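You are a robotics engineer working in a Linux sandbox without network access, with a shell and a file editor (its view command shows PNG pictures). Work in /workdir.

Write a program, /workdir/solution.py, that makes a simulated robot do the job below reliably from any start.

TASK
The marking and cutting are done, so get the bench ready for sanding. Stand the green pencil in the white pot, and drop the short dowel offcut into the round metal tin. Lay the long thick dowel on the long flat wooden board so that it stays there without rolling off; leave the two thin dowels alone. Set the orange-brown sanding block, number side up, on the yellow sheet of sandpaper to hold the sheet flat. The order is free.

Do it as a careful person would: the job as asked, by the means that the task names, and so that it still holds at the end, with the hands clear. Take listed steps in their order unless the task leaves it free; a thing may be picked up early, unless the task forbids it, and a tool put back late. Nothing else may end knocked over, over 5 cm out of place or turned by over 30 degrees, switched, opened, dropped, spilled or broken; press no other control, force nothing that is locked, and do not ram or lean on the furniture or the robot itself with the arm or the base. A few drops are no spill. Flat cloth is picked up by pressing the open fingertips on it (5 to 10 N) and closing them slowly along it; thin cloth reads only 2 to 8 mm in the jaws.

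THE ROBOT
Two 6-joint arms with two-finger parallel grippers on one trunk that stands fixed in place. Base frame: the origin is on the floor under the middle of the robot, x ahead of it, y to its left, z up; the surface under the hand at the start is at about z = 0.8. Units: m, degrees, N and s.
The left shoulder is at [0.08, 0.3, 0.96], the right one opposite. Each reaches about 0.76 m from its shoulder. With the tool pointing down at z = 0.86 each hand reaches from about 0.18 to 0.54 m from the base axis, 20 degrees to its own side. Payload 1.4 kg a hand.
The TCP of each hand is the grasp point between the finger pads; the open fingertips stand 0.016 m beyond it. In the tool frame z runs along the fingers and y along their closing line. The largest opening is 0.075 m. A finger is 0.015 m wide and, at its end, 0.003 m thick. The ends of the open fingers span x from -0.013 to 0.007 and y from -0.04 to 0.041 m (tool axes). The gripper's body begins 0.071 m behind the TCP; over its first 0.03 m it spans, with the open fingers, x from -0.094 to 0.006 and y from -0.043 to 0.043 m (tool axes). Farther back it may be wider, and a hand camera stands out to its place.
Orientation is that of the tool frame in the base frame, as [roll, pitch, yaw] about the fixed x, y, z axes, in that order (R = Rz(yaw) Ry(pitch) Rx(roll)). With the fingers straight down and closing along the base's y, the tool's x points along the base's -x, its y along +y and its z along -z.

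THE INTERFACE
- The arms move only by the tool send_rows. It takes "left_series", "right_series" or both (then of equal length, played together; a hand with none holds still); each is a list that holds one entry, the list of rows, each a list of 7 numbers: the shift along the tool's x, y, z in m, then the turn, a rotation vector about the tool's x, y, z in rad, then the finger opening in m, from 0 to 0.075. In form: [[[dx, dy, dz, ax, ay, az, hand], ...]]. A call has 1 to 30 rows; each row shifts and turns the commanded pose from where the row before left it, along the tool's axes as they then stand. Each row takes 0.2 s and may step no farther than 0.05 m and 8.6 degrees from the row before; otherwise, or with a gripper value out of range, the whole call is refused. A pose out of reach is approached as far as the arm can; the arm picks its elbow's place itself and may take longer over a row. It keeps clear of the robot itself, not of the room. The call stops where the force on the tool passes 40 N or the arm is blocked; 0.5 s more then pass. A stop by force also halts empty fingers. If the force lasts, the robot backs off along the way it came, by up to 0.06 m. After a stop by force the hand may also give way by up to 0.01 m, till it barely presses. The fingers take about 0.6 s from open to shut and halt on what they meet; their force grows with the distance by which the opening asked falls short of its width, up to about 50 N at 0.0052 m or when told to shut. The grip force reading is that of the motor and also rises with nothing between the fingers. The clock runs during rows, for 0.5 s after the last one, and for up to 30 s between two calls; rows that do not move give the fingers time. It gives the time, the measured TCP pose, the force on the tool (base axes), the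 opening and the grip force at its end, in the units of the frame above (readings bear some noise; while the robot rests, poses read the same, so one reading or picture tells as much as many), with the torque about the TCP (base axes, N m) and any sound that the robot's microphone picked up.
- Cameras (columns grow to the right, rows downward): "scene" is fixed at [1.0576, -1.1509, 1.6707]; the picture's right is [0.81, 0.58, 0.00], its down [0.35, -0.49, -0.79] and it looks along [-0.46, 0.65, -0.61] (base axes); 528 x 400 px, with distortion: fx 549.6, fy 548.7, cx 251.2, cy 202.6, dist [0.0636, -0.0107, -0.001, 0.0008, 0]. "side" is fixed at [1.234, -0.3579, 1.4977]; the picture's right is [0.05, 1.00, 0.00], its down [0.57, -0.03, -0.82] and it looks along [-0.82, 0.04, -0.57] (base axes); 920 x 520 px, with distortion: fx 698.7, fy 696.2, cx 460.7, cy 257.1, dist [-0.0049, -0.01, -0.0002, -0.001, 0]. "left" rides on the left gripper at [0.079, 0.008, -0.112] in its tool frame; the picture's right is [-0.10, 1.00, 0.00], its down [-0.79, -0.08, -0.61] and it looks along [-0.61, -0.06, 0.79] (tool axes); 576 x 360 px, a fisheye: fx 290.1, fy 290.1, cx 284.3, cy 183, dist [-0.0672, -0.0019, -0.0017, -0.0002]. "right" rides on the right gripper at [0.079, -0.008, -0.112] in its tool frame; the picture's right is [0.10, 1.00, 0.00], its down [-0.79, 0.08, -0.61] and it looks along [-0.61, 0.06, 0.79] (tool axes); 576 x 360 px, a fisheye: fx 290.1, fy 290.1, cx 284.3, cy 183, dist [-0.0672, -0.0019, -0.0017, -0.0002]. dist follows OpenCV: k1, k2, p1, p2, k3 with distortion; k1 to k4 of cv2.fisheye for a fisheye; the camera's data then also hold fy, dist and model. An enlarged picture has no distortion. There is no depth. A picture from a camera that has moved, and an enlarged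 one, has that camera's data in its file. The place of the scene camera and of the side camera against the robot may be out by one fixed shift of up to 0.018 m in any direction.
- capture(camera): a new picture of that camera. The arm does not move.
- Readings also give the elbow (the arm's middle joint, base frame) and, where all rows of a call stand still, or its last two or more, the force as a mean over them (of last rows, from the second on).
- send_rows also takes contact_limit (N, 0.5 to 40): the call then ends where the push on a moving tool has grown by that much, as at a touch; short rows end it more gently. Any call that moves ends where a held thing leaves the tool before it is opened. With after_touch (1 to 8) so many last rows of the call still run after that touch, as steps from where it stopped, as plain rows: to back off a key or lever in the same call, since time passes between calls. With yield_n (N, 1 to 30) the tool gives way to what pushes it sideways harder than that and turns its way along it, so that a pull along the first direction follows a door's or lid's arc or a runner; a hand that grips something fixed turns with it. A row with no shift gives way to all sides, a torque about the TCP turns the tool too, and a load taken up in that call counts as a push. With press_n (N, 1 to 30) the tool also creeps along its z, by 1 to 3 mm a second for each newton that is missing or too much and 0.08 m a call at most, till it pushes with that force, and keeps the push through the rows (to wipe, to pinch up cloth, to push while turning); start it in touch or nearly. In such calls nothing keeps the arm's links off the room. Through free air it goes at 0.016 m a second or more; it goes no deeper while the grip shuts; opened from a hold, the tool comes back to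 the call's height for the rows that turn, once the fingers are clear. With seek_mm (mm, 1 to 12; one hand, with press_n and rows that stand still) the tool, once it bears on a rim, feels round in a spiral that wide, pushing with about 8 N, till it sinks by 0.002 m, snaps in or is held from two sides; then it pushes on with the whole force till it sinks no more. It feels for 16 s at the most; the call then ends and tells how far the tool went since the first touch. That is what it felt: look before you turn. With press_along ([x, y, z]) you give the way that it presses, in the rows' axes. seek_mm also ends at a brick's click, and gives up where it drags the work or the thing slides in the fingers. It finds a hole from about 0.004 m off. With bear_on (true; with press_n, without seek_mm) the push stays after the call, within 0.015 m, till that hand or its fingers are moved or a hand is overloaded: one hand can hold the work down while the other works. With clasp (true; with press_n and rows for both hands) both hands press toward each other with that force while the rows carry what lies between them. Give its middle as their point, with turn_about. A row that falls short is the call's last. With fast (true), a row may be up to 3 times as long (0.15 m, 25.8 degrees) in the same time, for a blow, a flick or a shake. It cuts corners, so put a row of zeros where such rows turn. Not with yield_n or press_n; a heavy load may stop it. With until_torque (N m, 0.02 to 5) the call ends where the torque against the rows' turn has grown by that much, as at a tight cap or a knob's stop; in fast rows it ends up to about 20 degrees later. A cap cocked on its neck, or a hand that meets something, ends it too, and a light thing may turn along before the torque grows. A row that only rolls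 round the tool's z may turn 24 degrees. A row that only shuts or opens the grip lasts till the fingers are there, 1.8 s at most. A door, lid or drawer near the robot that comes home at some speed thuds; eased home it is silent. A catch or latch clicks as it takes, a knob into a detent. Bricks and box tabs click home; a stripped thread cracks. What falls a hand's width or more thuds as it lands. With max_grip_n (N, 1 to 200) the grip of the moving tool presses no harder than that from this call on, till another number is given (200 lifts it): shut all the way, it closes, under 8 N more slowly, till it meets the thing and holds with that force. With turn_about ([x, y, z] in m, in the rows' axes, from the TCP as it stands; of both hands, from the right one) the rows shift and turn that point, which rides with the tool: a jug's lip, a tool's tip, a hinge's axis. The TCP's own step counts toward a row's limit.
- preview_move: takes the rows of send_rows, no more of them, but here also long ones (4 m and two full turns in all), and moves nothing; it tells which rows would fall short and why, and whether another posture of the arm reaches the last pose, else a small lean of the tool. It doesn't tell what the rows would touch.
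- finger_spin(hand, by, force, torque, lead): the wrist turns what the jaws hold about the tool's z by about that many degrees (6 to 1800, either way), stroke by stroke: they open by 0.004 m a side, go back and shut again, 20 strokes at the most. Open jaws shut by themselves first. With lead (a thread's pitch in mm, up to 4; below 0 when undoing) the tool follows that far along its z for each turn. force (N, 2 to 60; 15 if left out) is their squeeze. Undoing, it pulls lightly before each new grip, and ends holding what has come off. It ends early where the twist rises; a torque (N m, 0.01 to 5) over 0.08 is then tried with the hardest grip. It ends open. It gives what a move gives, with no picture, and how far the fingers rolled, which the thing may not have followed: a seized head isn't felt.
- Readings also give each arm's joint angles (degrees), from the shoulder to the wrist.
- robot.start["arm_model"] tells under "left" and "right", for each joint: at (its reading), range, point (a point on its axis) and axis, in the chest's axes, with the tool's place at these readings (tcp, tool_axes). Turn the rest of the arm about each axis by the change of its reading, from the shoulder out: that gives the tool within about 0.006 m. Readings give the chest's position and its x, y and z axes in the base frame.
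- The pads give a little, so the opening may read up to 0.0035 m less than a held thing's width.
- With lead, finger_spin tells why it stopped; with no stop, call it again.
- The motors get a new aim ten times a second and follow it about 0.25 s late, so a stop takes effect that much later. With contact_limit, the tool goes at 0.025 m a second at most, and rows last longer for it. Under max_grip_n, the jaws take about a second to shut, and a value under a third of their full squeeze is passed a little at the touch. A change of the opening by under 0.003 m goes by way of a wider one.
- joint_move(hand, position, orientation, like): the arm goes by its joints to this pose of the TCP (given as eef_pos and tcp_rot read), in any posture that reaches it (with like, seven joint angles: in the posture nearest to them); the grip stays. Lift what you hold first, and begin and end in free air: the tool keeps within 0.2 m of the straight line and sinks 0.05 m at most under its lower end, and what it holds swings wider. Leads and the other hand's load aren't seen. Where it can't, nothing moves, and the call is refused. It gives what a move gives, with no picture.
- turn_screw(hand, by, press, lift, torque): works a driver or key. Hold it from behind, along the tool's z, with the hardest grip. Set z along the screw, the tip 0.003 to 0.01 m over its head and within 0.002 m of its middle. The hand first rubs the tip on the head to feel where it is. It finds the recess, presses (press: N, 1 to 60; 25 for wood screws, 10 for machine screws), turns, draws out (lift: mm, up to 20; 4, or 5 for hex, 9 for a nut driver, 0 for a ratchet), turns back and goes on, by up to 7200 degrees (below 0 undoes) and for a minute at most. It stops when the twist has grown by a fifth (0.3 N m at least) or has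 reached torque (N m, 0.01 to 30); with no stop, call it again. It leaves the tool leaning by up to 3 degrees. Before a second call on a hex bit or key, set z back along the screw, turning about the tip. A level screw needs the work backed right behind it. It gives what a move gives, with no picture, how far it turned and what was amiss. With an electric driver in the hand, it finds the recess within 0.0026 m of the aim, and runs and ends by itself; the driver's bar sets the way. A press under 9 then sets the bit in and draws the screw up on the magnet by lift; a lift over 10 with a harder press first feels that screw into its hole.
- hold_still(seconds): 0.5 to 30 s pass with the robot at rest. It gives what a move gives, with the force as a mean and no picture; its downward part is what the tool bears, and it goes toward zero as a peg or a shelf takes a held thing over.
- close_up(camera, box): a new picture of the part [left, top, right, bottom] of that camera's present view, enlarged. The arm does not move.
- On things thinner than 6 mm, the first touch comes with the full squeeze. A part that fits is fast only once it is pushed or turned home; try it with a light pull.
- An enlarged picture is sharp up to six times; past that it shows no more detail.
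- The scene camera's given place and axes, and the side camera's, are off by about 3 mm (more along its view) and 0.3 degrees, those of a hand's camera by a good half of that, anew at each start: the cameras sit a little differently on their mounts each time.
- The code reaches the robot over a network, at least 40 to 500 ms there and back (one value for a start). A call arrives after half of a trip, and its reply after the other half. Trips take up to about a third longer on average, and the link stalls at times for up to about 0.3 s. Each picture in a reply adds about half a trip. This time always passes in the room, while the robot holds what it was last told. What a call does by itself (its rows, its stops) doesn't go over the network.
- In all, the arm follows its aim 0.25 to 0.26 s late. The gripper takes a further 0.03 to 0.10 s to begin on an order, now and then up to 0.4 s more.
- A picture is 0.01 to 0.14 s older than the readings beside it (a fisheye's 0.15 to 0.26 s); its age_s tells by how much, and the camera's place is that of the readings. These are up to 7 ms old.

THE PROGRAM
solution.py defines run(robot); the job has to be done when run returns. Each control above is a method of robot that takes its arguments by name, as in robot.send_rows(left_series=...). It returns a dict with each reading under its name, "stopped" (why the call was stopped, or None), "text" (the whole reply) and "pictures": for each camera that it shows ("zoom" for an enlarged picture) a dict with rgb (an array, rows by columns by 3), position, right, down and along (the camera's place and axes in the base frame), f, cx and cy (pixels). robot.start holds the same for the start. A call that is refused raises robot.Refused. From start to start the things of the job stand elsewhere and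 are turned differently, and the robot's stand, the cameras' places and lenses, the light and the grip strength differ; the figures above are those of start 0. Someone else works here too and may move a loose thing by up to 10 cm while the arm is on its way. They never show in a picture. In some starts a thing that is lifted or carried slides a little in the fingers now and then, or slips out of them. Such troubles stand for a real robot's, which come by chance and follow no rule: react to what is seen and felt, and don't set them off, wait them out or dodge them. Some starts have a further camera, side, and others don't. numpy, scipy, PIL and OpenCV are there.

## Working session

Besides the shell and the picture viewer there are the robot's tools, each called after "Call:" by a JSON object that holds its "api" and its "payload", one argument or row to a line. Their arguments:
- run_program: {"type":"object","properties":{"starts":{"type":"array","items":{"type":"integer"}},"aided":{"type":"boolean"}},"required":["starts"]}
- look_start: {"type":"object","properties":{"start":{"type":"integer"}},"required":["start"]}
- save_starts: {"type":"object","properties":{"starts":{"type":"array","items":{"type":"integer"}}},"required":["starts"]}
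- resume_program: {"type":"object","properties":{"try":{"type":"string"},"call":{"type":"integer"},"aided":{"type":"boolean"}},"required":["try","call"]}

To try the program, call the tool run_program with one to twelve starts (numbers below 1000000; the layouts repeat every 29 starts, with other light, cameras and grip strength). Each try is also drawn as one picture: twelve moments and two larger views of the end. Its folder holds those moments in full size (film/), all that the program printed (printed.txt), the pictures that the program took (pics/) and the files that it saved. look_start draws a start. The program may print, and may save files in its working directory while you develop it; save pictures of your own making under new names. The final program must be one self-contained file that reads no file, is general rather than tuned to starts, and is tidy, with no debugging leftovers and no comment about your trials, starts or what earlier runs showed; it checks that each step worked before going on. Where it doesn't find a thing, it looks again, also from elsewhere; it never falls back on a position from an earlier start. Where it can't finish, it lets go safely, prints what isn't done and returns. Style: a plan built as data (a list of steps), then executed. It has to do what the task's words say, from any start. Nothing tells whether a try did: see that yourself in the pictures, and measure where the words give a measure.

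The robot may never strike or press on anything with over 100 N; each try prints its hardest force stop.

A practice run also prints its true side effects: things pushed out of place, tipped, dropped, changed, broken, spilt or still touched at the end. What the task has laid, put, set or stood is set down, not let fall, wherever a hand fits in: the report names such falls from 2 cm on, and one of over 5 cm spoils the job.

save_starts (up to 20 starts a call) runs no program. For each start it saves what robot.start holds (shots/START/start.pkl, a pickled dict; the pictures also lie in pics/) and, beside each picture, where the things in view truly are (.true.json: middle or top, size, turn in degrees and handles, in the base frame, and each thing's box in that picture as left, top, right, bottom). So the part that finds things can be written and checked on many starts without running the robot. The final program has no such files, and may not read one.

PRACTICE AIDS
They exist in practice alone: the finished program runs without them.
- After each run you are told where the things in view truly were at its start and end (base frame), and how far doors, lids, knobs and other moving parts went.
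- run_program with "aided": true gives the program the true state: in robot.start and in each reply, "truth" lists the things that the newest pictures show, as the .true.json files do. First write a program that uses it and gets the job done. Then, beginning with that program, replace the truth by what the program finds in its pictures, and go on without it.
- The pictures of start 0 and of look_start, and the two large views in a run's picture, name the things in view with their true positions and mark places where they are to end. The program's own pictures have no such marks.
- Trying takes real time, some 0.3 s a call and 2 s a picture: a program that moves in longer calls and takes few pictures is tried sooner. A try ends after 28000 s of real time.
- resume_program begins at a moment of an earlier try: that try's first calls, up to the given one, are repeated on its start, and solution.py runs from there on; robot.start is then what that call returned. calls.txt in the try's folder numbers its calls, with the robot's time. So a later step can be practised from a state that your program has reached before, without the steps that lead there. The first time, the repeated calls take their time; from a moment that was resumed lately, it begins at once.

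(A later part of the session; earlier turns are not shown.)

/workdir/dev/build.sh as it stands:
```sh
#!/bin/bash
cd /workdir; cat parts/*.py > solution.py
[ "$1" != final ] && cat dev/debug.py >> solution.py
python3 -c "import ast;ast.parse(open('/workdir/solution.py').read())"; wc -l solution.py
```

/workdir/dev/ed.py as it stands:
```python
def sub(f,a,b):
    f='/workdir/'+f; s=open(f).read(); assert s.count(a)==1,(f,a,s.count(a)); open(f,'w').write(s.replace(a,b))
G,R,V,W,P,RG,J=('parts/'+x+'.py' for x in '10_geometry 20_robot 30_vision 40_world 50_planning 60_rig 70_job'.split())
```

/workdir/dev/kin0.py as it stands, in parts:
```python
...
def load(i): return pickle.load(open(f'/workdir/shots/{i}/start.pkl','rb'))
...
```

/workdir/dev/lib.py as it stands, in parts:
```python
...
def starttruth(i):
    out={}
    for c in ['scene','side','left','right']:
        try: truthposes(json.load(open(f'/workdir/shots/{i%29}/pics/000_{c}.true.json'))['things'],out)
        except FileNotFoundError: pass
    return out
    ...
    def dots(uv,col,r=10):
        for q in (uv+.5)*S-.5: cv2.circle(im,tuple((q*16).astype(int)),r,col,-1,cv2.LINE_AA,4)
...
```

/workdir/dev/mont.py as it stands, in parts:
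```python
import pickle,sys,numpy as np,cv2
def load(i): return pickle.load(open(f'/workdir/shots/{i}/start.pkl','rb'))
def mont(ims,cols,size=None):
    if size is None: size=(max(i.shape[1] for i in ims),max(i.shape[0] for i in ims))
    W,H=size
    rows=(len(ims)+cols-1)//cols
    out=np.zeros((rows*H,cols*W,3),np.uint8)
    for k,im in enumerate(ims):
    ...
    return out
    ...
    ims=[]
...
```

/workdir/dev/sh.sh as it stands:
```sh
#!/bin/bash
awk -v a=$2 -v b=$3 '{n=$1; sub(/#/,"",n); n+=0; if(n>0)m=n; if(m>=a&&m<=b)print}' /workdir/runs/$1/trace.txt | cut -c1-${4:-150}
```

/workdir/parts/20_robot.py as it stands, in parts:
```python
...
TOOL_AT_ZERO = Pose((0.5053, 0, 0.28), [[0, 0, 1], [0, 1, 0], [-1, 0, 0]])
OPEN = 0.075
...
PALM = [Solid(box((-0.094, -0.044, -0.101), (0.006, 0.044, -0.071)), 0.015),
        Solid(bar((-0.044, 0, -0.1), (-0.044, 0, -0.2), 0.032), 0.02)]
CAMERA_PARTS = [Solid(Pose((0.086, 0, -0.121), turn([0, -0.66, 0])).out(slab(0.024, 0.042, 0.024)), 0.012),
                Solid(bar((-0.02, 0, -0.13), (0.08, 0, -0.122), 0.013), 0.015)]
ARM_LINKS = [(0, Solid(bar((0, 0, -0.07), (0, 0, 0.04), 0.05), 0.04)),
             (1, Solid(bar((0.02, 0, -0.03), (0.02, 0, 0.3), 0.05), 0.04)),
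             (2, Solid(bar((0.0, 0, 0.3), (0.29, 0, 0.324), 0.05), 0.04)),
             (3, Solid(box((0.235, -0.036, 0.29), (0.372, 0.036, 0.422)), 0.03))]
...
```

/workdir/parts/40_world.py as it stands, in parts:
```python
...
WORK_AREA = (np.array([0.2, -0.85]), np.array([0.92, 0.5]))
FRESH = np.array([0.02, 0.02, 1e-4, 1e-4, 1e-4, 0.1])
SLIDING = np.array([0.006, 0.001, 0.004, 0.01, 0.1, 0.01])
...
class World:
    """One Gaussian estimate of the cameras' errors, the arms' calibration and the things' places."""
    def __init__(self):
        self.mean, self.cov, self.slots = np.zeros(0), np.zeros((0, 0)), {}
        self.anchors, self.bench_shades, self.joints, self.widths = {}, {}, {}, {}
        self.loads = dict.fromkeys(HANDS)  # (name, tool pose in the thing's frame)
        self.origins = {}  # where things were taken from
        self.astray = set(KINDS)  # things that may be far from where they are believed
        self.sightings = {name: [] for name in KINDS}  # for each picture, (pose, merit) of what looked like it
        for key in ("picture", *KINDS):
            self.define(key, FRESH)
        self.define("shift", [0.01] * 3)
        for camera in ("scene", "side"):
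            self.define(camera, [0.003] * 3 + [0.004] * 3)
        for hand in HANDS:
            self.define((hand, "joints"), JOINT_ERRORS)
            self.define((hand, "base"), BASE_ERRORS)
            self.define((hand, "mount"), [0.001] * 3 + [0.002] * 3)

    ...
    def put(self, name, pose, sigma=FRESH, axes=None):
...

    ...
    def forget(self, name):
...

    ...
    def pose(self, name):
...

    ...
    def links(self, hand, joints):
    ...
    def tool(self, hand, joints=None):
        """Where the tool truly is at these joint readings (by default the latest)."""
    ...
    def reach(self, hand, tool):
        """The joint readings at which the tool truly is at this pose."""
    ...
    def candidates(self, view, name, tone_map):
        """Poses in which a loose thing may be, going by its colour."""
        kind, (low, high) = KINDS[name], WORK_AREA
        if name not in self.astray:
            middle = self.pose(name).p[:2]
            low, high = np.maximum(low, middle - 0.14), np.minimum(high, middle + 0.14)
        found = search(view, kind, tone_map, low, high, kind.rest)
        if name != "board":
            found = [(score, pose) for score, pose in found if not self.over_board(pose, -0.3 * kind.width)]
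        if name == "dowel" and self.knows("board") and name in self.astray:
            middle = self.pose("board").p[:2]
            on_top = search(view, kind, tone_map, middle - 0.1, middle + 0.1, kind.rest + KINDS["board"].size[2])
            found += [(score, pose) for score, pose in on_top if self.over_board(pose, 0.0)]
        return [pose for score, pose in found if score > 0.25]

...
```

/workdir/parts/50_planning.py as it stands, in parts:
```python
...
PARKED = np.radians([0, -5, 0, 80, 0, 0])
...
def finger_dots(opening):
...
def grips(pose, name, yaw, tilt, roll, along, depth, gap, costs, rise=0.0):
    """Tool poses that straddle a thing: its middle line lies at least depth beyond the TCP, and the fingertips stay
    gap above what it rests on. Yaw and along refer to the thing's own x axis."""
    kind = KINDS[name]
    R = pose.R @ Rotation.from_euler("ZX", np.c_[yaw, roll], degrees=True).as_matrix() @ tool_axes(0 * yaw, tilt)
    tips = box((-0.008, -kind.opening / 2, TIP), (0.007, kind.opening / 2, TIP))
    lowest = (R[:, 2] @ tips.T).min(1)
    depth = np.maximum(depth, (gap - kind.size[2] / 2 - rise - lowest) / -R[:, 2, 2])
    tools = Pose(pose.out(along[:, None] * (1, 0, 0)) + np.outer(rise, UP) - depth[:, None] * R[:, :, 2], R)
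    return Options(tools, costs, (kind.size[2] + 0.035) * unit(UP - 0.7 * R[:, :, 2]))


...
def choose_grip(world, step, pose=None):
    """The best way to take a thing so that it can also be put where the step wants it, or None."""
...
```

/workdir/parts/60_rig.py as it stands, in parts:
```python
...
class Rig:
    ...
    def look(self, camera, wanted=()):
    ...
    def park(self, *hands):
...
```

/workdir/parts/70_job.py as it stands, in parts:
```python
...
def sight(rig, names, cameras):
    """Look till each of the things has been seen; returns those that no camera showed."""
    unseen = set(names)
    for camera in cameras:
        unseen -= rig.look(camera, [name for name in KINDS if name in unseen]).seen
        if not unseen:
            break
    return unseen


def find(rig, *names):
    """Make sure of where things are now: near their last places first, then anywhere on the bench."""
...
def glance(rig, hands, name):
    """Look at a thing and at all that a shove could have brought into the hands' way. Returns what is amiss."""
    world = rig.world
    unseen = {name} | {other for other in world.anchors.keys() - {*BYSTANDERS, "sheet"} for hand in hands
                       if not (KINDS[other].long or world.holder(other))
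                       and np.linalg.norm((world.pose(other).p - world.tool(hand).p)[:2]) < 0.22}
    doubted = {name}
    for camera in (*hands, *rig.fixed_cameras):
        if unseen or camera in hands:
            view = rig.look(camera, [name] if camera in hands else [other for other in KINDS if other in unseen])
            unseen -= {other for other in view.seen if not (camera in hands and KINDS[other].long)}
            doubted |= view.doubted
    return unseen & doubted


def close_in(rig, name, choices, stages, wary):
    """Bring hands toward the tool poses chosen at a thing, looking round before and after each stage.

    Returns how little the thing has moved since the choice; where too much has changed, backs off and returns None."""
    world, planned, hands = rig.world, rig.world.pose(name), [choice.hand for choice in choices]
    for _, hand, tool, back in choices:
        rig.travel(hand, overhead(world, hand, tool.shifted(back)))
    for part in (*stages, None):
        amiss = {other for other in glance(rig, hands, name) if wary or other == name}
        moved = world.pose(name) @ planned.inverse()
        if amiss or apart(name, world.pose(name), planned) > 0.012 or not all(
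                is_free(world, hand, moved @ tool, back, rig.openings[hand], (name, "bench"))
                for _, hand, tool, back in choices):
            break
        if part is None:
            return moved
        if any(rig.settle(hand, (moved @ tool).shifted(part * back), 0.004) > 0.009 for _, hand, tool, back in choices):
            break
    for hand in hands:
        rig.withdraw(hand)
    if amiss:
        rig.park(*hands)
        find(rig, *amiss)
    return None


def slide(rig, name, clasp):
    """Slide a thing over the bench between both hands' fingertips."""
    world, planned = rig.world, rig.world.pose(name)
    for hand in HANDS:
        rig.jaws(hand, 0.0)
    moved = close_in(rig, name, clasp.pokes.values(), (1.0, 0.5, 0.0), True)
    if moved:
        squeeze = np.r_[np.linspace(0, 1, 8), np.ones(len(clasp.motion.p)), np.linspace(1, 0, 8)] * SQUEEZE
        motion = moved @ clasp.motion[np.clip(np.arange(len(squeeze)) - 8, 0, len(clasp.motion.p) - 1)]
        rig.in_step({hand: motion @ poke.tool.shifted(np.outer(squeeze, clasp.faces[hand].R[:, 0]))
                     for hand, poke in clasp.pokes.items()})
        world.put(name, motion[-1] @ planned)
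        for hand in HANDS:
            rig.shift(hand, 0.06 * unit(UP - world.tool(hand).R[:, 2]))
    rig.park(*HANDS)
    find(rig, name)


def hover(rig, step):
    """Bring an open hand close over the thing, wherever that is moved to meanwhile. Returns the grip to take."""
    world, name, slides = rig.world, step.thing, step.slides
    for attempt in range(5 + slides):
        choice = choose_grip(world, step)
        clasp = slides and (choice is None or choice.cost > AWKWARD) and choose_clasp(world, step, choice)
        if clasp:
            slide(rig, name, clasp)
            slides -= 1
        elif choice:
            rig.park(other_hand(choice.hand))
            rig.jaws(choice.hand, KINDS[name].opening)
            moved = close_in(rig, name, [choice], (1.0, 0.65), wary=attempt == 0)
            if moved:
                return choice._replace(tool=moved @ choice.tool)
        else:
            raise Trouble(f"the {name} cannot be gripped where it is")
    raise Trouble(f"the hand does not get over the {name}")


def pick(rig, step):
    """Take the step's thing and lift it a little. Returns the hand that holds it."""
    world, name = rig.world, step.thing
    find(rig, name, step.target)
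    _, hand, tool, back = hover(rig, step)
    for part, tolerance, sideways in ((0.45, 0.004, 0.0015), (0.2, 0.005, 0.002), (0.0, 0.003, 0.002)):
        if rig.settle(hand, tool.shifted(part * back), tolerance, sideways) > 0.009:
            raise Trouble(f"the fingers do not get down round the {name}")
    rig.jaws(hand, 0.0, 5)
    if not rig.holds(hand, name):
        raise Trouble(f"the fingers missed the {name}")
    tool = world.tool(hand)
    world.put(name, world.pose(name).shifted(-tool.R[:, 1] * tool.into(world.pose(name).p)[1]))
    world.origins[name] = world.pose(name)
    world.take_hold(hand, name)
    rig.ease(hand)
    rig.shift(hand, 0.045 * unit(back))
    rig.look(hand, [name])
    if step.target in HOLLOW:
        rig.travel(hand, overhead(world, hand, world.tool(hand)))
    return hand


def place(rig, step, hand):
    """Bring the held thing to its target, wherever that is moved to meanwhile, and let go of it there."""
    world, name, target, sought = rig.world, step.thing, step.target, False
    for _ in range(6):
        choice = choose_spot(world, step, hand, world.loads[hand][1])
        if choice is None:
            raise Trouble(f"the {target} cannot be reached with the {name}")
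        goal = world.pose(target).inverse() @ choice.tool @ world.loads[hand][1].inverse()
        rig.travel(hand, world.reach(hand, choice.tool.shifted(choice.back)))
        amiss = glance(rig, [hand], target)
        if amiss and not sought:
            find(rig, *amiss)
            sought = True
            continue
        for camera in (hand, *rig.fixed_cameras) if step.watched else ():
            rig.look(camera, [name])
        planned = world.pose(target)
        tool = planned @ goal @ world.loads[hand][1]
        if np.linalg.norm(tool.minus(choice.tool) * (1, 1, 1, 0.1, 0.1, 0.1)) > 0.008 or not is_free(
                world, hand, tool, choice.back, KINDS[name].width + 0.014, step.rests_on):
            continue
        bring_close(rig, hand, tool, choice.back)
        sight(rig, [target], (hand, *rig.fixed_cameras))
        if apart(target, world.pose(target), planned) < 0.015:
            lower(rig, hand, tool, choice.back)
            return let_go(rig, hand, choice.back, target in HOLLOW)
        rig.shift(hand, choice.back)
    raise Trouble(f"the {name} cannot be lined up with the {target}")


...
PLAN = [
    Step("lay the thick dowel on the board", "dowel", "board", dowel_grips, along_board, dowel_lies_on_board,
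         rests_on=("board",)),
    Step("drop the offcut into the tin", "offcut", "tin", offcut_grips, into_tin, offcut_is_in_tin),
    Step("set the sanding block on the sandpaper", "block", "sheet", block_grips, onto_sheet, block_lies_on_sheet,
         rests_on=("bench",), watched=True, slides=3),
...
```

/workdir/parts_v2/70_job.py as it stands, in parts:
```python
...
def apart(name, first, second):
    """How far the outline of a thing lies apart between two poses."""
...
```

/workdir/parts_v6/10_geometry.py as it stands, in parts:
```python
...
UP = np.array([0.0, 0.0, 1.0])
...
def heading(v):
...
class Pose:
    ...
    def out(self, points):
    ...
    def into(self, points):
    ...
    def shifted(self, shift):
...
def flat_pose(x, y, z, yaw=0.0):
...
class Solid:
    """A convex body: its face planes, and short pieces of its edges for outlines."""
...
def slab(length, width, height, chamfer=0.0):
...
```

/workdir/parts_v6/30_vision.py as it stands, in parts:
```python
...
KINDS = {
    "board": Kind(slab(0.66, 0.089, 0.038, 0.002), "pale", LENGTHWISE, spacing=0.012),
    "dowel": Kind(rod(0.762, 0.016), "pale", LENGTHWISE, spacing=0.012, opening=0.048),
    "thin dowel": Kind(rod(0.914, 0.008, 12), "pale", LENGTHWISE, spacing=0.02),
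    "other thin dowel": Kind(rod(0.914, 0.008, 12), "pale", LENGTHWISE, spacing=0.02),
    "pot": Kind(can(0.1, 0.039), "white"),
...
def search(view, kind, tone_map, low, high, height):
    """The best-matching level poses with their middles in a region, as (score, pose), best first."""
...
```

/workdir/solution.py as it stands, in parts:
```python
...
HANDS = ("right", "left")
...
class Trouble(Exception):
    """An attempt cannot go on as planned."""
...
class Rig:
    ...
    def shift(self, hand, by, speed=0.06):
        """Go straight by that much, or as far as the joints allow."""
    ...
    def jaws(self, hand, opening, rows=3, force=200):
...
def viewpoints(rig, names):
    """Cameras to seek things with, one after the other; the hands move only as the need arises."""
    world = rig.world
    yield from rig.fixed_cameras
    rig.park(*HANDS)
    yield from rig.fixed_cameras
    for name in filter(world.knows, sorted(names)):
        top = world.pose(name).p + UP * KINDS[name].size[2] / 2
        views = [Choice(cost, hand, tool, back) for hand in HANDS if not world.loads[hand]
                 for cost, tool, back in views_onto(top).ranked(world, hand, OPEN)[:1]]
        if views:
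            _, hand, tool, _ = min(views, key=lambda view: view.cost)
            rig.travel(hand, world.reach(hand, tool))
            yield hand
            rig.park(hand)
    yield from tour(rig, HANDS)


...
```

View /workdir/viz/a.png

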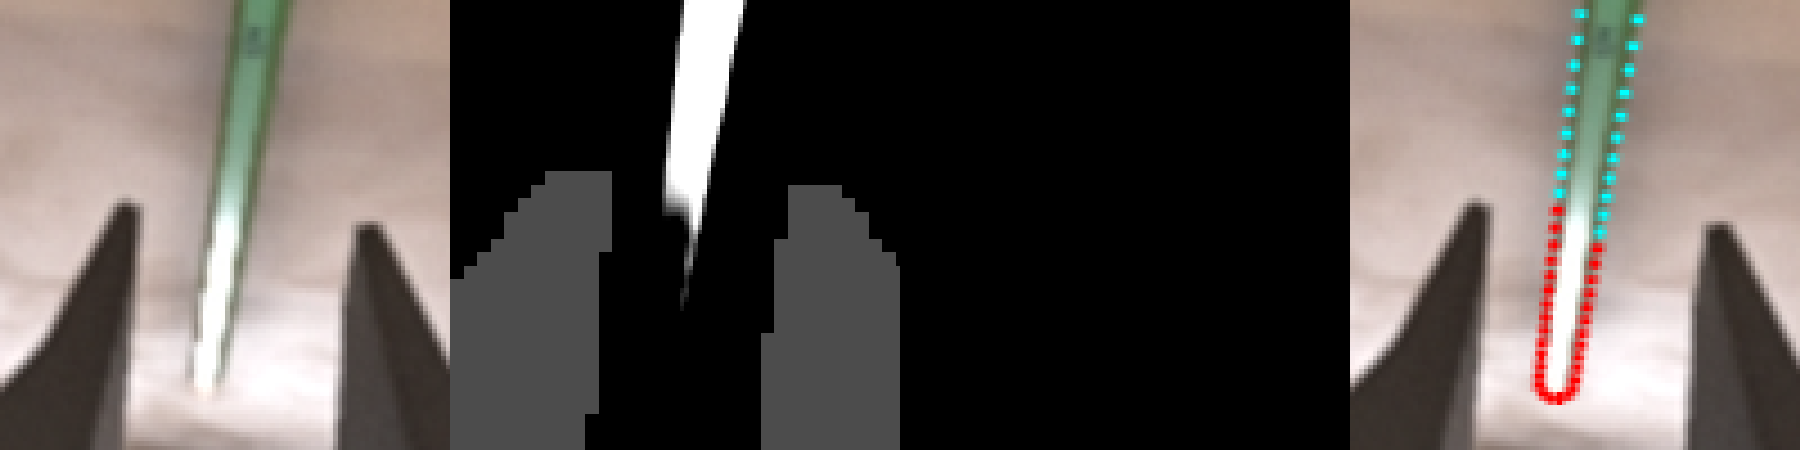

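```bash
cd /workdir/dev && export OPENBLAS_NUM_THREADS=1 && cat > /tmp/e.py <<'E'
from ed import *
sub(W,'''        if name not in self.astray:
            middle = self.pose(name).p[:2]
            low, high = np.maximum(low, middle - 0.14), np.minimum(high, middle + 0.14)
        found = search(view, kind, tone_map, low, high, kind.rest)
''','''        if name in self.astray:
            found = search(view, kind, tone_map, low, high, kind.rest)
        else:
            middle = self.pose(name).p[:2]
            found = search(view, kind, tone_map, middle - SHOVE, middle + SHOVE, kind.rest)
            found = [(score, pose) for score, pose in found if np.linalg.norm(pose.p[:2] - middle) < SHOVE]
''')
sub(W,"        kind, (low, high) = KINDS[name], WORK_AREA\n","        kind = KINDS[name]\n")
sub(W,"search(view, kind, tone_map, low, high, kind.rest)","search(view, kind, tone_map, *WORK_AREA, kind.rest)")
sub(W,"FRESH = np.array","SHOVE = 0.125  # how far from its place a thing is sought that someone may have moved\nFRESH = np.array")
sub(W,'''        self.sightings = {name''','''        self.vouched = set()  # things that seemed amiss from close by, but proved to be in place
        self.sightings = {name''')
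sub(J,'''    return unseen & doubted


def close_in(rig, name, choices, stages, wary):''','''    return (unseen & doubted) - world.vouched


def look_into(rig, amiss):
    """Find things that seemed amiss; those that have not moved are vouched for from then on."""
    world = rig.world
    believed = {name: world.pose(name) for name in amiss}
    find(rig, *amiss)
    world.vouched |= {name for name in amiss if apart(name, believed[name], world.pose(name)) < 0.012}


def close_in(rig, name, choices, stages):''')
sub(J,'''        amiss = {other for other in glance(rig, hands, name) if wary or other == name}
''','''        amiss = glance(rig, hands, name)
''')
sub(J,'''    if amiss:
        rig.park(*hands)
        find(rig, *amiss)
    return None
''','''    rig.park(*hands)
    look_into(rig, amiss)
    find(rig, name)
    return None
''')
sub(J,"(1.0, 0.5, 0.0), True)","(1.0, 0.5, 0.0))")
sub(J,"(1.0, 0.65), wary=attempt == 0)","(1.0, 0.65))")
sub(J,"    for attempt in range(5 + slides):","    for _ in range(6 + slides):")
sub(J,'''    find(rig, name, step.target)
    _, hand''','''    world.vouched.clear()
    find(rig, name, step.target)
    _, hand''')
sub(J,"    world, name, target, sought = rig.world, step.thing, step.target, False\n    for _ in range(6):","    world, name, target = rig.world, step.thing, step.target\n    for _ in range(8):")
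sub(J,'''        if amiss and not sought:
            find(rig, *amiss)
            sought = True
            continue
''','''        if amiss:
            look_into(rig, amiss)
            continue
''')
sub(J,'''    unseen = set(names)
    for camera in cameras:
        unseen -= rig.look(camera, [name for name in KINDS if name in unseen]).seen
        if not unseen:
            break
    return unseen
''','''    unseen = set(names)
    for camera in cameras if unseen else ():
        unseen -= rig.look(camera, [name for name in KINDS if name in unseen]).seen
        if not unseen:
            break
    return unseen
''')
E
PYTHONPATH=. python3 /tmp/e.py; grep -n "vouched" ../parts/*.py; sed -n '/^def place/,/^def short_of/p' ../parts/70_job.py
```

```text
../parts/40_world.py:22:        self.vouched = set()  # things that seemed amiss from close by, but proved to be in place
../parts/70_job.py:87:    return (unseen & doubted) - world.vouched
../parts/70_job.py:91:    """Find things that seemed amiss; those that have not moved are vouched for from then on."""
../parts/70_job.py:95:    world.vouched |= {name for name in amiss if apart(name, believed[name], world.pose(name)) < 0.012}
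../parts/70_job.py:165:    world.vouched.clear()
def place(rig, step, hand):
    """Bring the held thing to its target, wherever that is moved to meanwhile, and let go of it there."""
    world, name, target = rig.world, step.thing, step.target
    for _ in range(8):
        choice = choose_spot(world, step, hand, world.loads[hand][1])
        if choice is None:
            raise Trouble(f"the {target} cannot be reached with the {name}")
        goal = world.pose(target).inverse() @ choice.tool @ world.loads[hand][1].inverse()
        rig.travel(hand, world.reach(hand, choice.tool.shifted(choice.back)))
        amiss = glance(rig, [hand], target)
        if amiss:
            look_into(rig, amiss)
            continue
        for camera in (hand, *rig.fixed_cameras) if step.watched else ():
            rig.look(camera, [name])
        planned = world.pose(target)
        tool = planned @ goal @ world.loads[hand][1]
        if np.linalg.norm(tool.minus(choice.tool) * (1, 1, 1, 0.1, 0.1, 0.1)) > 0.008 or not is_free(
                world, hand, tool, choice.back, KINDS[name].width + 0.014, step.rests_on):
            continue
        bring_close(rig, hand, tool, choice.back)
        sight(rig, [target], (hand, *rig.fixed_cameras))
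        if apart(target, world.pose(target), planned) < 0.015:
            lower(rig, hand, tool, choice.back)
            return let_go(rig, hand, choice.back, target in HOLLOW)
        rig.shift(hand, choice.back)
    raise Trouble(f"the {name} cannot be lined up with the {target}")


def short_of(rig, hand, tool, back):
```

```bash
cd /workdir/dev && export OPENBLAS_NUM_THREADS=1 && cat > /tmp/e.py <<'E'
from ed import *
sub(J,"    world, name, target = rig.world, step.thing, step.target\n","    world, name, target = rig.world, step.thing, step.target\n    world.vouched.clear()\n")
sub(J,'''    rig.park(*HANDS)
    find(rig, name)


def hover''','''        rig.park(*HANDS)
        find(rig, name)


def hover''')
E
PYTHONPATH=. python3 /tmp/e.py; cat > hack_back.py <<'E'
_done=set(); _bc=bring_close
def bring_close(rig,hand,tool,back):
    n=rig.world.loads[hand][0]
    if n not in _done:
        _done.add(n)
        if n=='offcut':
            rig.shift(hand,np.array([-.02,-.11,0.])); rig.jaws(hand,.06)
        raise Trouble('FORCED')
    return _bc(rig,hand,tool,back)
E
./build.sh; cat hack_back.py >> ../solution.py
```

```text
1835 solution.py
```

Call:
{"api": "run_program", "payload": {
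  "starts": [243,251,252,253,254],
  "aided": true
}}

```text
start 243: the program ran to its end; ended at 638 s after 374 calls; force stops 0; side effects: none; picture: runs/027_start243/film.png
truly, at the start (base frame, m): pencil middle [0.592, -0.512, 0.804], turned 3.0 degrees; pen pot middle [0.637, -0.647, 0.85], turned 115.0 degrees; dowel end middle [0.543, -0.434, 0.815], turned -131.0 degrees; scrap tin middle [0.648, -0.328, 0.835], turned 84.0 degrees; thick four-spot dowel middle [0.433, -0.406, 0.816], turned 91.0 degrees; backer board top top [0.331, -0.382, 0.838], turned 93.0 degrees; coarse sanding block middle [0.578, 0.034, 0.816], turned 52.0 degrees; sandpaper sheet middle [0.57, -0.16, 0.8], its own corners [[0.649, -0.204, 0.8], [0.629, -0.091, 0.8], [0.491, -0.115, 0.8], [0.511, -0.229, 0.8]], 100% lying open; tape measure middle [0.34, 0.27, 0.833], turned 110.0 degrees; sander switch middle [0.451, 0.457, 0.887], slid to 0.0 (shut 0.0, open 0.016); palm sander middle [0.415, 0.474, 0.867], turned 164.0 degrees; battery pack middle [0.339, 0.518, 0.885], turned 162.0 degrees; backer board middle [0.331, -0.382, 0.819], turned 93.0 degrees; fine sanding block middle [0.7, 0.28, 0.816], turned 82.0 degrees; cordless drill middle [0.399, -0.908, 0.936], turned -62.0 degrees; battery pack middle [0.398, -0.906, 0.823], turned -62.0 degrees
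truly, at the end (base frame, m): pencil middle [0.619, -0.651, 0.882], turned 10.0 degrees; pen pot middle [0.637, -0.647, 0.85], turned 115.0 degrees; dowel end middle [0.652, -0.328, 0.82], turned 149.0 degrees; scrap tin middle [0.648, -0.328, 0.835], turned 84.0 degrees; thick four-spot dowel middle [0.332, -0.376, 0.854], turned 93.0 degrees; backer board top top [0.331, -0.382, 0.838], turned 93.0 degrees; coarse sanding block middle [0.57, -0.161, 0.816], turned 10.0 degrees; sandpaper sheet middle [0.57, -0.16, 0.8], its own corners [[0.649, -0.205, 0.8], [0.629, -0.091, 0.8], [0.491, -0.116, 0.801], [0.511, -0.229, 0.8]], 100% lying open; tape measure middle [0.34, 0.27, 0.833], turned 110.0 degrees; backer board middle [0.331, -0.382, 0.819], turned 93.0 degrees; sander switch middle [0.451, 0.457, 0.887], slid to 0.0 (shut 0.0, open 0.016); battery pack middle [0.339, 0.518, 0.885], turned 162.0 degrees; palm sander middle [0.415, 0.474, 0.867], turned 164.0 degrees
truly, parts that move: sander switch slides from 0 (shut) to 16 (open) mm: 0 at the start, 0 to 0 on the way, 0 at the end; drill direction switch slides from -6 (shut) to 6 (open) mm: 6 at the start, 6 to 6 on the way, 6 at the end; drill speed switch slides from 0 (shut) to 14 (open) mm: 0 at the start, 0 to 0 on the way, 0 at the end; drill chuck turns from 0 (shut) to 360 (open) degrees: 0 at the start, 0 to 0 on the way, 0 at the end; drill trigger slides from 0 (shut) to 10 (open) mm: -0 at the start, -0 to -0 on the way, -0 at the end; spare bar clamp release lever turns from 0 (shut) to 22 (open) degrees: -0 at the start, -0 to -0 on the way, -0 at the end
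While trying to lay the thick dowel on the board: FORCED
39 put_back ['right']
58 check dowel_lies_on_board False in 4 calls
While trying to drop the offcut into the tin: the offcut slipped out of the fingers
#122 JUMP side offcut 124 
139 check offcut_is_in_tin False in 19 calls
While trying to set the sanding block on the sandpaper: FORCED
199 put_back ['right']
217 check block_lies_on_sheet False in 4 calls
While trying to stand the pencil in the pot: FORCED
286 put_back ['right']
322 check pencil_is_in_pot False in 21 calls
The bench is ready for sanding.

start 251: the program ran to its end; ended at 686 s after 363 calls; force stops 0; side effects: none; picture: runs/027_start251/film.png
truly, at the start (base frame, m): pencil middle [0.559, -0.421, 0.804], turned -150.0 degrees; pen pot middle [0.593, -0.705, 0.85], turned 149.0 degrees; dowel end middle [0.605, -0.514, 0.815], turned -144.0 degrees; scrap tin middle [0.594, -0.287, 0.835], turned 98.0 degrees; thick four-spot dowel middle [0.45, -0.38, 0.816], turned 90.0 degrees; backer board top top [0.331, -0.382, 0.838], turned 93.0 degrees; coarse sanding block middle [0.633, 0.005, 0.816], turned 56.0 degrees; sandpaper sheet middle [0.57, -0.16, 0.8], its own corners [[0.649, -0.204, 0.8], [0.629, -0.091, 0.8], [0.491, -0.115, 0.8], [0.511, -0.229, 0.8]], 100% lying open; tape measure middle [0.34, 0.27, 0.833], turned 110.0 degrees; sander switch middle [0.451, 0.457, 0.887], slid to 0.0 (shut 0.0, open 0.016); palm sander middle [0.415, 0.474, 0.867], turned 164.0 degrees; battery pack middle [0.339, 0.518, 0.885], turned 162.0 degrees; backer board middle [0.331, -0.382, 0.819], turned 93.0 degrees; fine sanding block middle [0.7, 0.28, 0.816], turned 82.0 degrees; cordless drill middle [0.399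, -0.908, 0.936], turned -62.0 degrees; battery pack middle [0.398, -0.906, 0.823], turned -62.0 degrees
truly, at the end (base frame, m): pencil middle [0.604, -0.719, 0.882], turned 134.0 degrees; pen pot middle [0.593, -0.705, 0.85], turned 149.0 degrees; dowel end middle [0.61, -0.295, 0.819], turned 129.0 degrees; scrap tin middle [0.594, -0.287, 0.835], turned 98.0 degrees; thick four-spot dowel middle [0.332, -0.38, 0.854], turned 93.0 degrees; backer board top top [0.331, -0.382, 0.838], turned 93.0 degrees; coarse sanding block middle [0.564, -0.162, 0.816], turned 20.0 degrees; sandpaper sheet middle [0.57, -0.16, 0.8], its own corners [[0.649, -0.205, 0.8], [0.629, -0.091, 0.8], [0.491, -0.116, 0.801], [0.511, -0.229, 0.8]], 100% lying open; tape measure middle [0.34, 0.27, 0.833], turned 110.0 degrees; backer board middle [0.331, -0.382, 0.819], turned 93.0 degrees; sander switch middle [0.451, 0.457, 0.887], slid to 0.0 (shut 0.0, open 0.016); battery pack middle [0.339, 0.518, 0.885], turned 162.0 degrees; palm sander middle [0.415, 0.474, 0.867], turned 164.0 degrees
truly, parts that move: sander switch slides from 0 (shut) to 16 (open) mm: 0 at the start, 0 to 0 on the way, 0 at the end; drill direction switch slides from -6 (shut) to 6 (open) mm: 6 at the start, 6 to 6 on the way, 6 at the end; drill speed switch slides from 0 (shut) to 14 (open) mm: 0 at the start, 0 to 0 on the way, 0 at the end; spare bar clamp release lever turns from 0 (shut) to 22 (open) degrees: -0 at the start, -0 to -0 on the way, -0 at the end; drill trigger slides from 0 (shut) to 10 (open) mm: -0 at the start, -0 to -0 on the way, -0 at the end; spare bar clamp trigger turns from 0 (shut) to 24 (open) degrees: -0 at the start, -0 to -0 on the way, -0 at the end
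While trying to lay the thick dowel on the board: FORCED
39 put_back ['right']
57 check dowel_lies_on_board False in 4 calls
While trying to drop the offcut into the tin: the offcut slipped out of the fingers
#126 JUMP scene offcut 116 
144 check offcut_is_in_tin False in 19 calls
While trying to set the sanding block on the sandpaper: FORCED
198 put_back ['right']
216 check block_lies_on_sheet False in 4 calls
While trying to stand the pencil in the pot: FORCED
280 put_back ['right']
316 check pencil_is_in_pot False in 21 calls
The bench is ready for sanding.

start 252: the program ran to its end; ended at 666 s after 335 calls; force stops 0; side effects: none; picture: runs/027_start252/film.png
truly, at the start (base frame, m): pencil middle [0.503, -0.363, 0.804], turned -103.0 degrees; pen pot middle [0.582, -0.701, 0.85], turned 92.0 degrees; dowel end middle [0.544, -0.49, 0.815], turned 163.0 degrees; scrap tin middle [0.639, -0.335, 0.835], turned 37.0 degrees; thick four-spot dowel middle [0.45, -0.38, 0.816], turned 90.0 degrees; backer board top top [0.331, -0.382, 0.838], turned 93.0 degrees; coarse sanding block middle [0.471, 0.091, 0.816], turned 137.0 degrees; sandpaper sheet middle [0.57, -0.16, 0.8], its own corners [[0.649, -0.204, 0.8], [0.629, -0.091, 0.8], [0.491, -0.115, 0.8], [0.511, -0.229, 0.8]], 100% lying open; tape measure middle [0.34, 0.27, 0.833], turned 110.0 degrees; sander switch middle [0.451, 0.457, 0.887], slid to 0.0 (shut 0.0, open 0.016); palm sander middle [0.415, 0.474, 0.867], turned 164.0 degrees; battery pack middle [0.339, 0.518, 0.885], turned 162.0 degrees; backer board middle [0.331, -0.382, 0.819], turned 93.0 degrees; fine sanding block middle [0.7, 0.28, 0.816], turned 82.0 degrees; cordless drill middle [0.399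, -0.908, 0.936], turned -62.0 degrees; battery pack middle [0.398, -0.906, 0.823], turned -62.0 degrees
truly, at the end (base frame, m): pencil middle [0.565, -0.703, 0.882], turned 11.0 degrees; pen pot middle [0.582, -0.701, 0.85], turned 92.0 degrees; dowel end middle [0.639, -0.362, 0.819], turned -166.0 degrees; scrap tin middle [0.639, -0.335, 0.835], turned 37.0 degrees; thick four-spot dowel middle [0.331, -0.382, 0.854], turned 93.0 degrees; backer board top top [0.331, -0.382, 0.838], turned 93.0 degrees; coarse sanding block middle [0.564, -0.155, 0.816], turned 150.0 degrees; sandpaper sheet middle [0.57, -0.16, 0.8], its own corners [[0.649, -0.204, 0.8], [0.629, -0.091, 0.8], [0.491, -0.116, 0.8], [0.511, -0.229, 0.8]], 100% lying open; tape measure middle [0.34, 0.272, 0.833], turned 109.0 degrees; backer board middle [0.331, -0.382, 0.819], turned 93.0 degrees; sander switch middle [0.451, 0.457, 0.887], slid to 0.0 (shut 0.0, open 0.016); battery pack middle [0.339, 0.518, 0.885], turned 162.0 degrees; palm sander middle [0.415, 0.474, 0.867], turned 164.0 degrees
truly, parts that move: sander switch slides from 0 (shut) to 16 (open) mm: 0 at the start, 0 to 0 on the way, 0 at the end; drill direction switch slides from -6 (shut) to 6 (open) mm: 6 at the start, 6 to 6 on the way, 6 at the end; drill speed switch slides from 0 (shut) to 14 (open) mm: 0 at the start, 0 to 0 on the way, 0 at the end; drill trigger slides from 0 (shut) to 10 (open) mm: -0 at the start, -0 to -0 on the way, -0 at the end; spare bar clamp release lever turns from 0 (shut) to 22 (open) degrees: -0 at the start, -0 to -0 on the way, -0 at the end
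While trying to lay the thick dowel on the board: FORCED
39 put_back ['right']
57 check dowel_lies_on_board False in 4 calls
While trying to drop the offcut into the tin: the offcut slipped out of the fingers
#122 JUMP scene offcut 46 
140 check offcut_is_in_tin False in 19 calls
While trying to set the sanding block on the sandpaper: FORCED
196 put_back ['left']
#238 JUMP scene pencil 12 right
While trying to stand the pencil in the pot: FORCED
245 put_back ['right']
282 check pencil_is_in_pot False in 21 calls
The bench is ready for sanding.

start 253: the program ran to its end; ended at 648 s after 355 calls; force stops 0; side effects: none; picture: runs/027_start253/film.png
truly, at the start (base frame, m): pencil middle [0.47, -0.41, 0.804], turned 90.0 degrees; pen pot middle [0.492, -0.68, 0.85], turned 8.0 degrees; dowel end middle [0.601, -0.494, 0.815], turned -54.0 degrees; scrap tin middle [0.539, -0.326, 0.835], turned -87.0 degrees; thick four-spot dowel middle [0.4, -0.38, 0.816], turned 90.0 degrees; backer board top top [0.281, -0.382, 0.838], turned 93.0 degrees; coarse sanding block middle [0.584, -0.006, 0.816], turned -142.0 degrees; sandpaper sheet middle [0.52, -0.16, 0.8], its own corners [[0.599, -0.204, 0.8], [0.579, -0.091, 0.8], [0.441, -0.115, 0.8], [0.461, -0.229, 0.8]], 100% lying open; tape measure middle [0.29, 0.27, 0.833], turned 110.0 degrees; sander switch middle [0.401, 0.457, 0.887], slid to 0.0 (shut 0.0, open 0.016); backer board middle [0.281, -0.382, 0.819], turned 93.0 degrees; palm sander middle [0.365, 0.474, 0.867], turned 164.0 degrees; battery pack middle [0.289, 0.518, 0.885], turned 162.0 degrees; fine sanding block middle [0.65, 0.28, 0.816], turned 82.0 degrees; thin dowel middle [0.697, -0.29, 0.808], turned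 90.0 degrees; thin dowel middle [0.736, -0.32, 0.808], turned 90.0 degrees
truly, at the end (base frame, m): pencil middle [0.51, -0.674, 0.883], turned 179.0 degrees; pen pot middle [0.492, -0.68, 0.85], turned 8.0 degrees; dowel end middle [0.54, -0.325, 0.82], turned -60.0 degrees; scrap tin middle [0.539, -0.326, 0.835], turned -87.0 degrees; thick four-spot dowel middle [0.279, -0.379, 0.854], turned 93.0 degrees; backer board top top [0.281, -0.382, 0.838], turned 93.0 degrees; coarse sanding block middle [0.519, -0.161, 0.816], turned -170.0 degrees; sandpaper sheet middle [0.519, -0.161, 0.8], its own corners [[0.598, -0.205, 0.8], [0.578, -0.092, 0.8], [0.44, -0.116, 0.801], [0.46, -0.23, 0.8]], 100% lying open; tape measure middle [0.29, 0.27, 0.833], turned 110.0 degrees; sander switch middle [0.401, 0.457, 0.887], slid to 0.0 (shut 0.0, open 0.016); backer board middle [0.281, -0.382, 0.819], turned 93.0 degrees; palm sander middle [0.365, 0.474, 0.867], turned 164.0 degrees; battery pack middle [0.289, 0.518, 0.885], turned 162.0 degrees; fine sanding block middle [0.65, 0.28, 0.816], turned 82.0 degrees
truly, parts that move: sander switch slides from 0 (shut) to 16 (open) mm: 0 at the start, 0 to 0 on the way, 0 at the end; drill direction switch slides from -6 (shut) to 6 (open) mm: 6 at the start, 6 to 6 on the way, 6 at the end; drill speed switch slides from 0 (shut) to 14 (open) mm: 0 at the start, 0 to 0 on the way, 0 at the end; drill chuck turns from 0 (shut) to 360 (open) degrees: 0 at the start, 0 to 0 on the way, 0 at the end; drill trigger slides from 0 (shut) to 10 (open) mm: -0 at the start, -0 to -0 on the way, -0 at the end
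While trying to lay the thick dowel on the board: FORCED
39 put_back ['right']
57 check dowel_lies_on_board False in 4 calls
While trying to drop the offcut into the tin: the offcut slipped out of the fingers
#122 JUMP scene offcut 208 
140 check offcut_is_in_tin False in 19 calls
While trying to set the sanding block on the sandpaper: FORCED
192 put_back ['right']
212 check block_lies_on_sheet False in 4 calls
While trying to stand the pencil in the pot: FORCED
272 put_back ['right']
306 check pencil_is_in_pot False in 19 calls
The bench is ready for sanding.

start 254: the program ran to its end; ended at 666 s after 360 calls; force stops 0; side effects: none; picture: runs/027_start254/film.png
truly, at the start (base frame, m): pencil middle [0.479, -0.253, 0.804], turned 90.0 degrees; pen pot middle [0.613, -0.497, 0.85], turned -21.0 degrees; dowel end middle [0.586, -0.383, 0.815], turned 29.0 degrees; scrap tin middle [0.562, -0.216, 0.835], turned 3.0 degrees; thick four-spot dowel middle [0.4, -0.23, 0.816], turned 90.0 degrees; backer board top top [0.281, -0.232, 0.838], turned 93.0 degrees; coarse sanding block middle [0.571, 0.179, 0.816], turned 29.0 degrees; sandpaper sheet middle [0.52, -0.01, 0.8], its own corners [[0.599, -0.054, 0.8], [0.579, 0.059, 0.8], [0.441, 0.035, 0.8], [0.461, -0.079, 0.8]], 100% lying open; backer board middle [0.281, -0.232, 0.819], turned 93.0 degrees; tape measure middle [0.29, 0.42, 0.833], turned 110.0 degrees; fine sanding block middle [0.65, 0.43, 0.816], turned 82.0 degrees; palm sander middle [0.365, 0.624, 0.867], turned 164.0 degrees; thin dowel middle [0.697, -0.14, 0.808], turned 90.0 degrees; thin dowel middle [0.736, -0.17, 0.808], turned 90.0 degrees
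truly, at the end (base frame, m): pencil middle [0.626, -0.509, 0.882], turned 134.0 degrees; pen pot middle [0.613, -0.497, 0.85], turned -21.0 degrees; dowel end middle [0.574, -0.224, 0.819], turned 101.0 degrees; scrap tin middle [0.562, -0.216, 0.835], turned 3.0 degrees; thick four-spot dowel middle [0.282, -0.232, 0.854], turned 93.0 degrees; backer board top top [0.281, -0.232, 0.838], turned 93.0 degrees; coarse sanding block middle [0.518, -0.008, 0.816], turned 30.0 degrees; sandpaper sheet middle [0.52, -0.01, 0.8], its own corners [[0.599, -0.054, 0.8], [0.578, 0.059, 0.8], [0.441, 0.034, 0.801], [0.461, -0.079, 0.8]], 100% lying open; backer board middle [0.281, -0.232, 0.819], turned 93.0 degrees; tape measure middle [0.29, 0.42, 0.833], turned 110.0 degrees; fine sanding block middle [0.65, 0.43, 0.816], turned 82.0 degrees
truly, parts that move: drill direction switch slides from -6 (shut) to 6 (open) mm: 6 at the start, 6 to 6 on the way, 6 at the end; drill trigger slides from 0 (shut) to 10 (open) mm: -0 at the start, -0 to -0 on the way, -0 at the end; drill speed switch slides from 0 (shut) to 14 (open) mm: 0 at the start, 0 to 0 on the way, 0 at the end; spare bar clamp release lever turns from 0 (shut) to 22 (open) degrees: -0 at the start, -0 to -0 on the way, -0 at the end; sander switch slides from 0 (shut) to 16 (open) mm: 0 at the start, 0 to 0 on the way, 0 at the end; spare bar clamp trigger turns from 0 (shut) to 24 (open) degrees: -0 at the start, -0 to -0 on the way, -0 at the end; spare bar clamp sliding jaw slides from 0 (shut) to 155 (open) mm: 35 at the start, 35 to 35 on the way, 35 at the end
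While trying to lay the thick dowel on the board: FORCED
39 put_back ['right']
57 check dowel_lies_on_board False in 4 calls
While trying to drop the offcut into the tin: the offcut slipped out of the fingers
#122 JUMP scene offcut 26 
140 check offcut_is_in_tin False in 19 calls
While trying to set the sanding block on the sandpaper: FORCED
193 put_back ['left']
212 check block_lies_on_sheet False in 4 calls
While trying to stand the pencil in the pot: FORCED
276 put_back ['right']
313 check pencil_is_in_pot False in 21 calls
The bench is ready for sanding.
```

```bash
cd /workdir/dev && export OPENBLAS_NUM_THREADS=1 && python3 - <<'E'
from lib import *
for d in sorted(glob.glob('/workdir/runs/02[2-7]*/log.pkl')):
    L=[e for e in pickle.load(open(d,'rb')) if e[0]!='look']
    first={};o=''
    for n,e in enumerate(L):
        for t in e[2].get('truth',[]):
            if t['name'] in('tape measure','fine sanding block','palm sander','cordless drill','backer board'):
                c=np.array(t['centre']); f=first.setdefault(t['name'],(c,n))
                if np.linalg.norm(c-f[0])>.0015: o+=f" {t['name']} {(c-f[0])*1e3} between {f[1]} and {n};"
                first[t['name']]=(c if np.linalg.norm(c-f[0])>.0015 else f[0],n)
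    if o: print(d.split('/')[3],o)
for t in L[0][2]['truth']: print(t['name'],t.get('centre'),t.get('size'))
E
./sh.sh 027_start252 176 216 150 | grep -v "jaws"
```

```text
027_start252  tape measure [0. 2. 0.] between 188 and 189;
pencil [0.479, -0.253, 0.804] [0.172, 0.008, 0.008]
pen pot [0.613, -0.497, 0.85] [0.08, 0.078, 0.1]
dowel end [0.586, -0.383, 0.815] [0.031, 0.031, 0.03]
scrap tin [0.562, -0.216, 0.835] [0.1, 0.1, 0.07]
thick four-spot dowel [0.4, -0.23, 0.816] [0.762, 0.032, 0.032]
backer board top None [0.66, 0.088]
coarse sanding block [0.571, 0.179, 0.816] [0.12, 0.064, 0.032]
sandpaper sheet [0.52, -0.01, 0.8] None
backer board [0.281, -0.232, 0.819] [0.66, 0.089, 0.038]
tape measure [0.29, 0.42, 0.833] [0.072, 0.032, 0.067]
fine sanding block [0.65, 0.43, 0.816] [0.12, 0.064, 0.032]
palm sander [0.365, 0.624, 0.867] [0.135, 0.14, 0.128]
thin dowel [0.697, -0.14, 0.808] [0.914, 0.016, 0.016]
thin dowel [0.736, -0.17, 0.808] [0.914, 0.016, 0.016]
#176 t354 scene 1.2s 999899999-- moved [] pencil[-1.5 -4.9 -0. ] 
#178 travel left to [430.5 121.4 935. ] err [-0.2  1.1 -1.4]
#179 t362 left 1.8s 785---6982- moved ['block'] pencil[-1.3 -4.9 -0. ] {'grey block'}
#180 settle x1 to [431.6 122.1 881.9] err [ 0.1 -0.4  0.5] first [ 0.1 -0.4  0.5] lead [-1.6 -0.4 -3.9] F [-0.8  0.4  2.7]
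#181 t367 left 1.7s 873---9981- moved ['block'] pencil[-1.4 -4.9 -0. ] {'thin dowel', 'grey block'}
#182 settle x1 to [438.1 115.4 860. ] err [-0.1  0.5  0.1] first [-0.1  0.5  0.1] lead [-1.9 -2.1 -3.3] F [-1.   1.6  2.4]
#183 t371 left 0.8s 781---8987- moved [] pencil[-1.4 -4.9 -0. ] {'thin dowel'}
#184 settle x1 to [441.7 112.  847.5] err [ 0.6 -0.9  0.7] first [ 0.6 -0.9  0.7] lead [-0.4 -1.1 -2.6] F [-3.1  2.   1.3]
#185 settle x1 to [446.1 107.9 831.9] err [-1.6  0.9 -1.5] first [-1.6  0.9 -1.5] lead [ 1.1 -2.  -1.3] F [-2.4  1.6  1.1]
#186 settle x1 to [449.6 104.7 819.3] err [-1.1  0.9 -1.4] first [-1.1  0.9 -1.4] lead [ 2.1 -2.9  0.1] F [-3.3  2.3  2.5]
#190 t381 left 1.3s 680---9987- moved [] pencil[-1.5 -5.  -0. ] | block in hand [-14.7  -0.   21.2] ax -52 w 62.9 {'thin dowel'}
#191 travel left to [ 542.8 -149.   862.8] err [-1.9  2.8 -6.1]
#192 t387 left 0.9s --6--0998-- moved [] | block in hand [-15.2  -0.2  21.2] ax -52 w 62.9 {'tin'}
#193 t387 scene 0.6s 999899899-- moved [] | block in hand [-15.1  -0.2  21. ] ax -52 w 62.9 
#194 t387 left 0.6s --6--0998-- moved [] | block in hand [-15.4  -0.3  21.2] ax -51 w 62.9 {'tin'}
#195 t387 scene 0.7s 999899899-- moved [] | block in hand [-15.3  -0.3  21. ] ax -51 w 62.9 
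#196 t387 side 0.9s 9999599999- moved [] | block in hand [-15.2  -0.5  21. ] ax -51 w 62.9 
While trying to set the sanding block on the sandpaper: FORCED
196 put_back ['left']
#197 settle x1 to [ 540.4 -145.7  845.8] err [-0.2 -1.   3.8] first [-0.2 -1.   3.8] lead [-0.  -2.  -5.4] F [ 0.9 -0.2  1.9]
#198 settle x1 to [ 540.2 -146.6  839.6] err [-0.1  0.3 -1.6] first [-0.1  0.3 -1.6] lead [ 0.1 -2.2 -3.8] F [ 0.6 -0.8  0.4]
#199 settle x1 to [ 540.1 -146.3  827.9] err [-0.2  0.5 -0.6] first [-0.2  0.5 -0.6] lead [ 0.1 -2.6 -3.2] F [ 3.9 -4.5  1.4]
#204 t405 left 0.3s 9-5--8699-- moved [] 
#207 travel left to [ 511.8 -128.   935. ] err [ 0.   0.1 -4.7]
#208 travel left to [ 311.7  299.7 1064.6] err [ 1.9 -0.8  0.9]
#209 find ['block', 'sheet']
#210 t418 scene 1.1s 999899899-- moved [] 
#211 find ['block', 'sheet']
#212 t421 scene 1.1s 999899799-- moved [] 
#213 t421 scene 0.9s 999899799-- moved [] 
#213 patch block 308
#213 check block_lies_on_sheet True in 5 calls
#213 find ['pencil', 'pot']
#214 t421 scene 0.9s 999899799-- moved [] pencil[-0.8 -5.  -0. ] 
#216 travel right to [ 487.8 -408.8  935. ] err [-2.   0.7 -1.4]
```

```bash
cd /workdir/dev && export OPENBLAS_NUM_THREADS=1 && cat t_mc.py | head -24; cat > t_tape.py <<'E'
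from lib import *
TAPE=Solid(slab(.072,.032,.067))
def gap(w,c,opening):
    P=flat_pose(*(w.pose('sheet').p[:2]+(-.23,.43)),.833,110)
    q=w.reach(c.hand,c.tool.shifted(np.outer((0,.3,.6,1),c.back))); links=w.links(c.hand,q); tool=links[5]@TOOL_AT_ZERO
    pts=np.concatenate([tool.out(np.vstack([dots(s) for s in PALM+CAMERA_PARTS]+[finger_dots(opening)])),links[3].out(dots(ARM_LINKS[3][1]))],1)
    return TAPE.gap(P.into(pts)).min()
rng=np.random.default_rng(int(sys.argv[1])); G=[]
for k in range(116):
    i=k%29; w=World(); T=starttruth(i)
    if k>=29:
        a=rng.uniform(0,6.3); T['block']=T['block'].shifted(rng.uniform(.05,.1)*np.array([np.cos(a),np.sin(a),0]))
    for n,p in T.items(): w.put(n,p)
    w.put('thin dowel',flat_pose(T['sheet'].p[0]+.177,T['sheet'].p[1]-.13,.808,90))
    w.put('dowel',T['board'].shifted(UP*.035)); w.forget('offcut')
    for h in HANDS: w.joints[h]=PARKED; w.widths[h]=OPEN
    c=choose_grip(w,PLAN[2])
    if c:
        g=gap(w,c,OPEN); G.append(g)
        if g<.02: print(k,i,c.hand,round(g*1e3),(T['block'].p-T['sheet'].p)[:2]*1e3,round(heading(T['block'].R[:,0])),round(c.cost,1),flush=True)
print(len(G))
E
python3 t_tape.py 0
```

```text
from lib import *
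def desc(w,c):
    z=c.tool.R[:,2]; return f'{c.hand[0]} c{c.cost:.0f} t{np.degrees(np.arccos(-z[2].clip(-1,1))):.0f}'
def make(i,name,rng):
    T=starttruth(i); s=T['sheet'].p
    T['thin dowel']=flat_pose(s[0]+.177,s[1]-.13,.808,90); T['other thin dowel']=flat_pose(s[0]+.216,s[1]-.16,.808,90)
    T.setdefault('grey block',flat_pose(s[0]+.13,s[1]+.44,.816,82))
    for _ in range(200):
        d=toward(rng.uniform(0,360))*rng.uniform(.05,.1); P=T[name].shifted(d); X=P.out(KINDS[name].dots); ok=True
        for n,Q in T.items():
            if n==name or (n=='dowel' and rng.random()<.0): continue
            if n=='dowel': continue
            for A,PA,B,PB in((name,P,n,Q),(n,Q,name,P)):
                Y=PB.into(PA.out(dots(KINDS[A].body))); Y[:,2]=0
                if KINDS[B].body.gap(Y).min()<.01 and B!='sheet': ok=False
            if n=='sheet' and (abs(Q.into(X)[:,:2])<(.075,.062)).all(1).any(): ok=False
        if ok: break
    else: return None,None
    T[name]=P; w=World()
    for n,p in T.items(): w.put(n,p)
    w.put('dowel',T['board'].shifted(UP*.035))
    for h in HANDS: w.joints[h]=PARKED; w.widths[h]=OPEN
    return w,d
if __name__=='__main__':
20 20 left -6 [-99. 251.] 137 4.2
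52 23 left 4 [-41.7 324.4] -17 2.0
81 23 left 1 [-61.1 320.5] -17 2.0
107 20 left 17 [-45.8 232.4] 137 4.2
110
```

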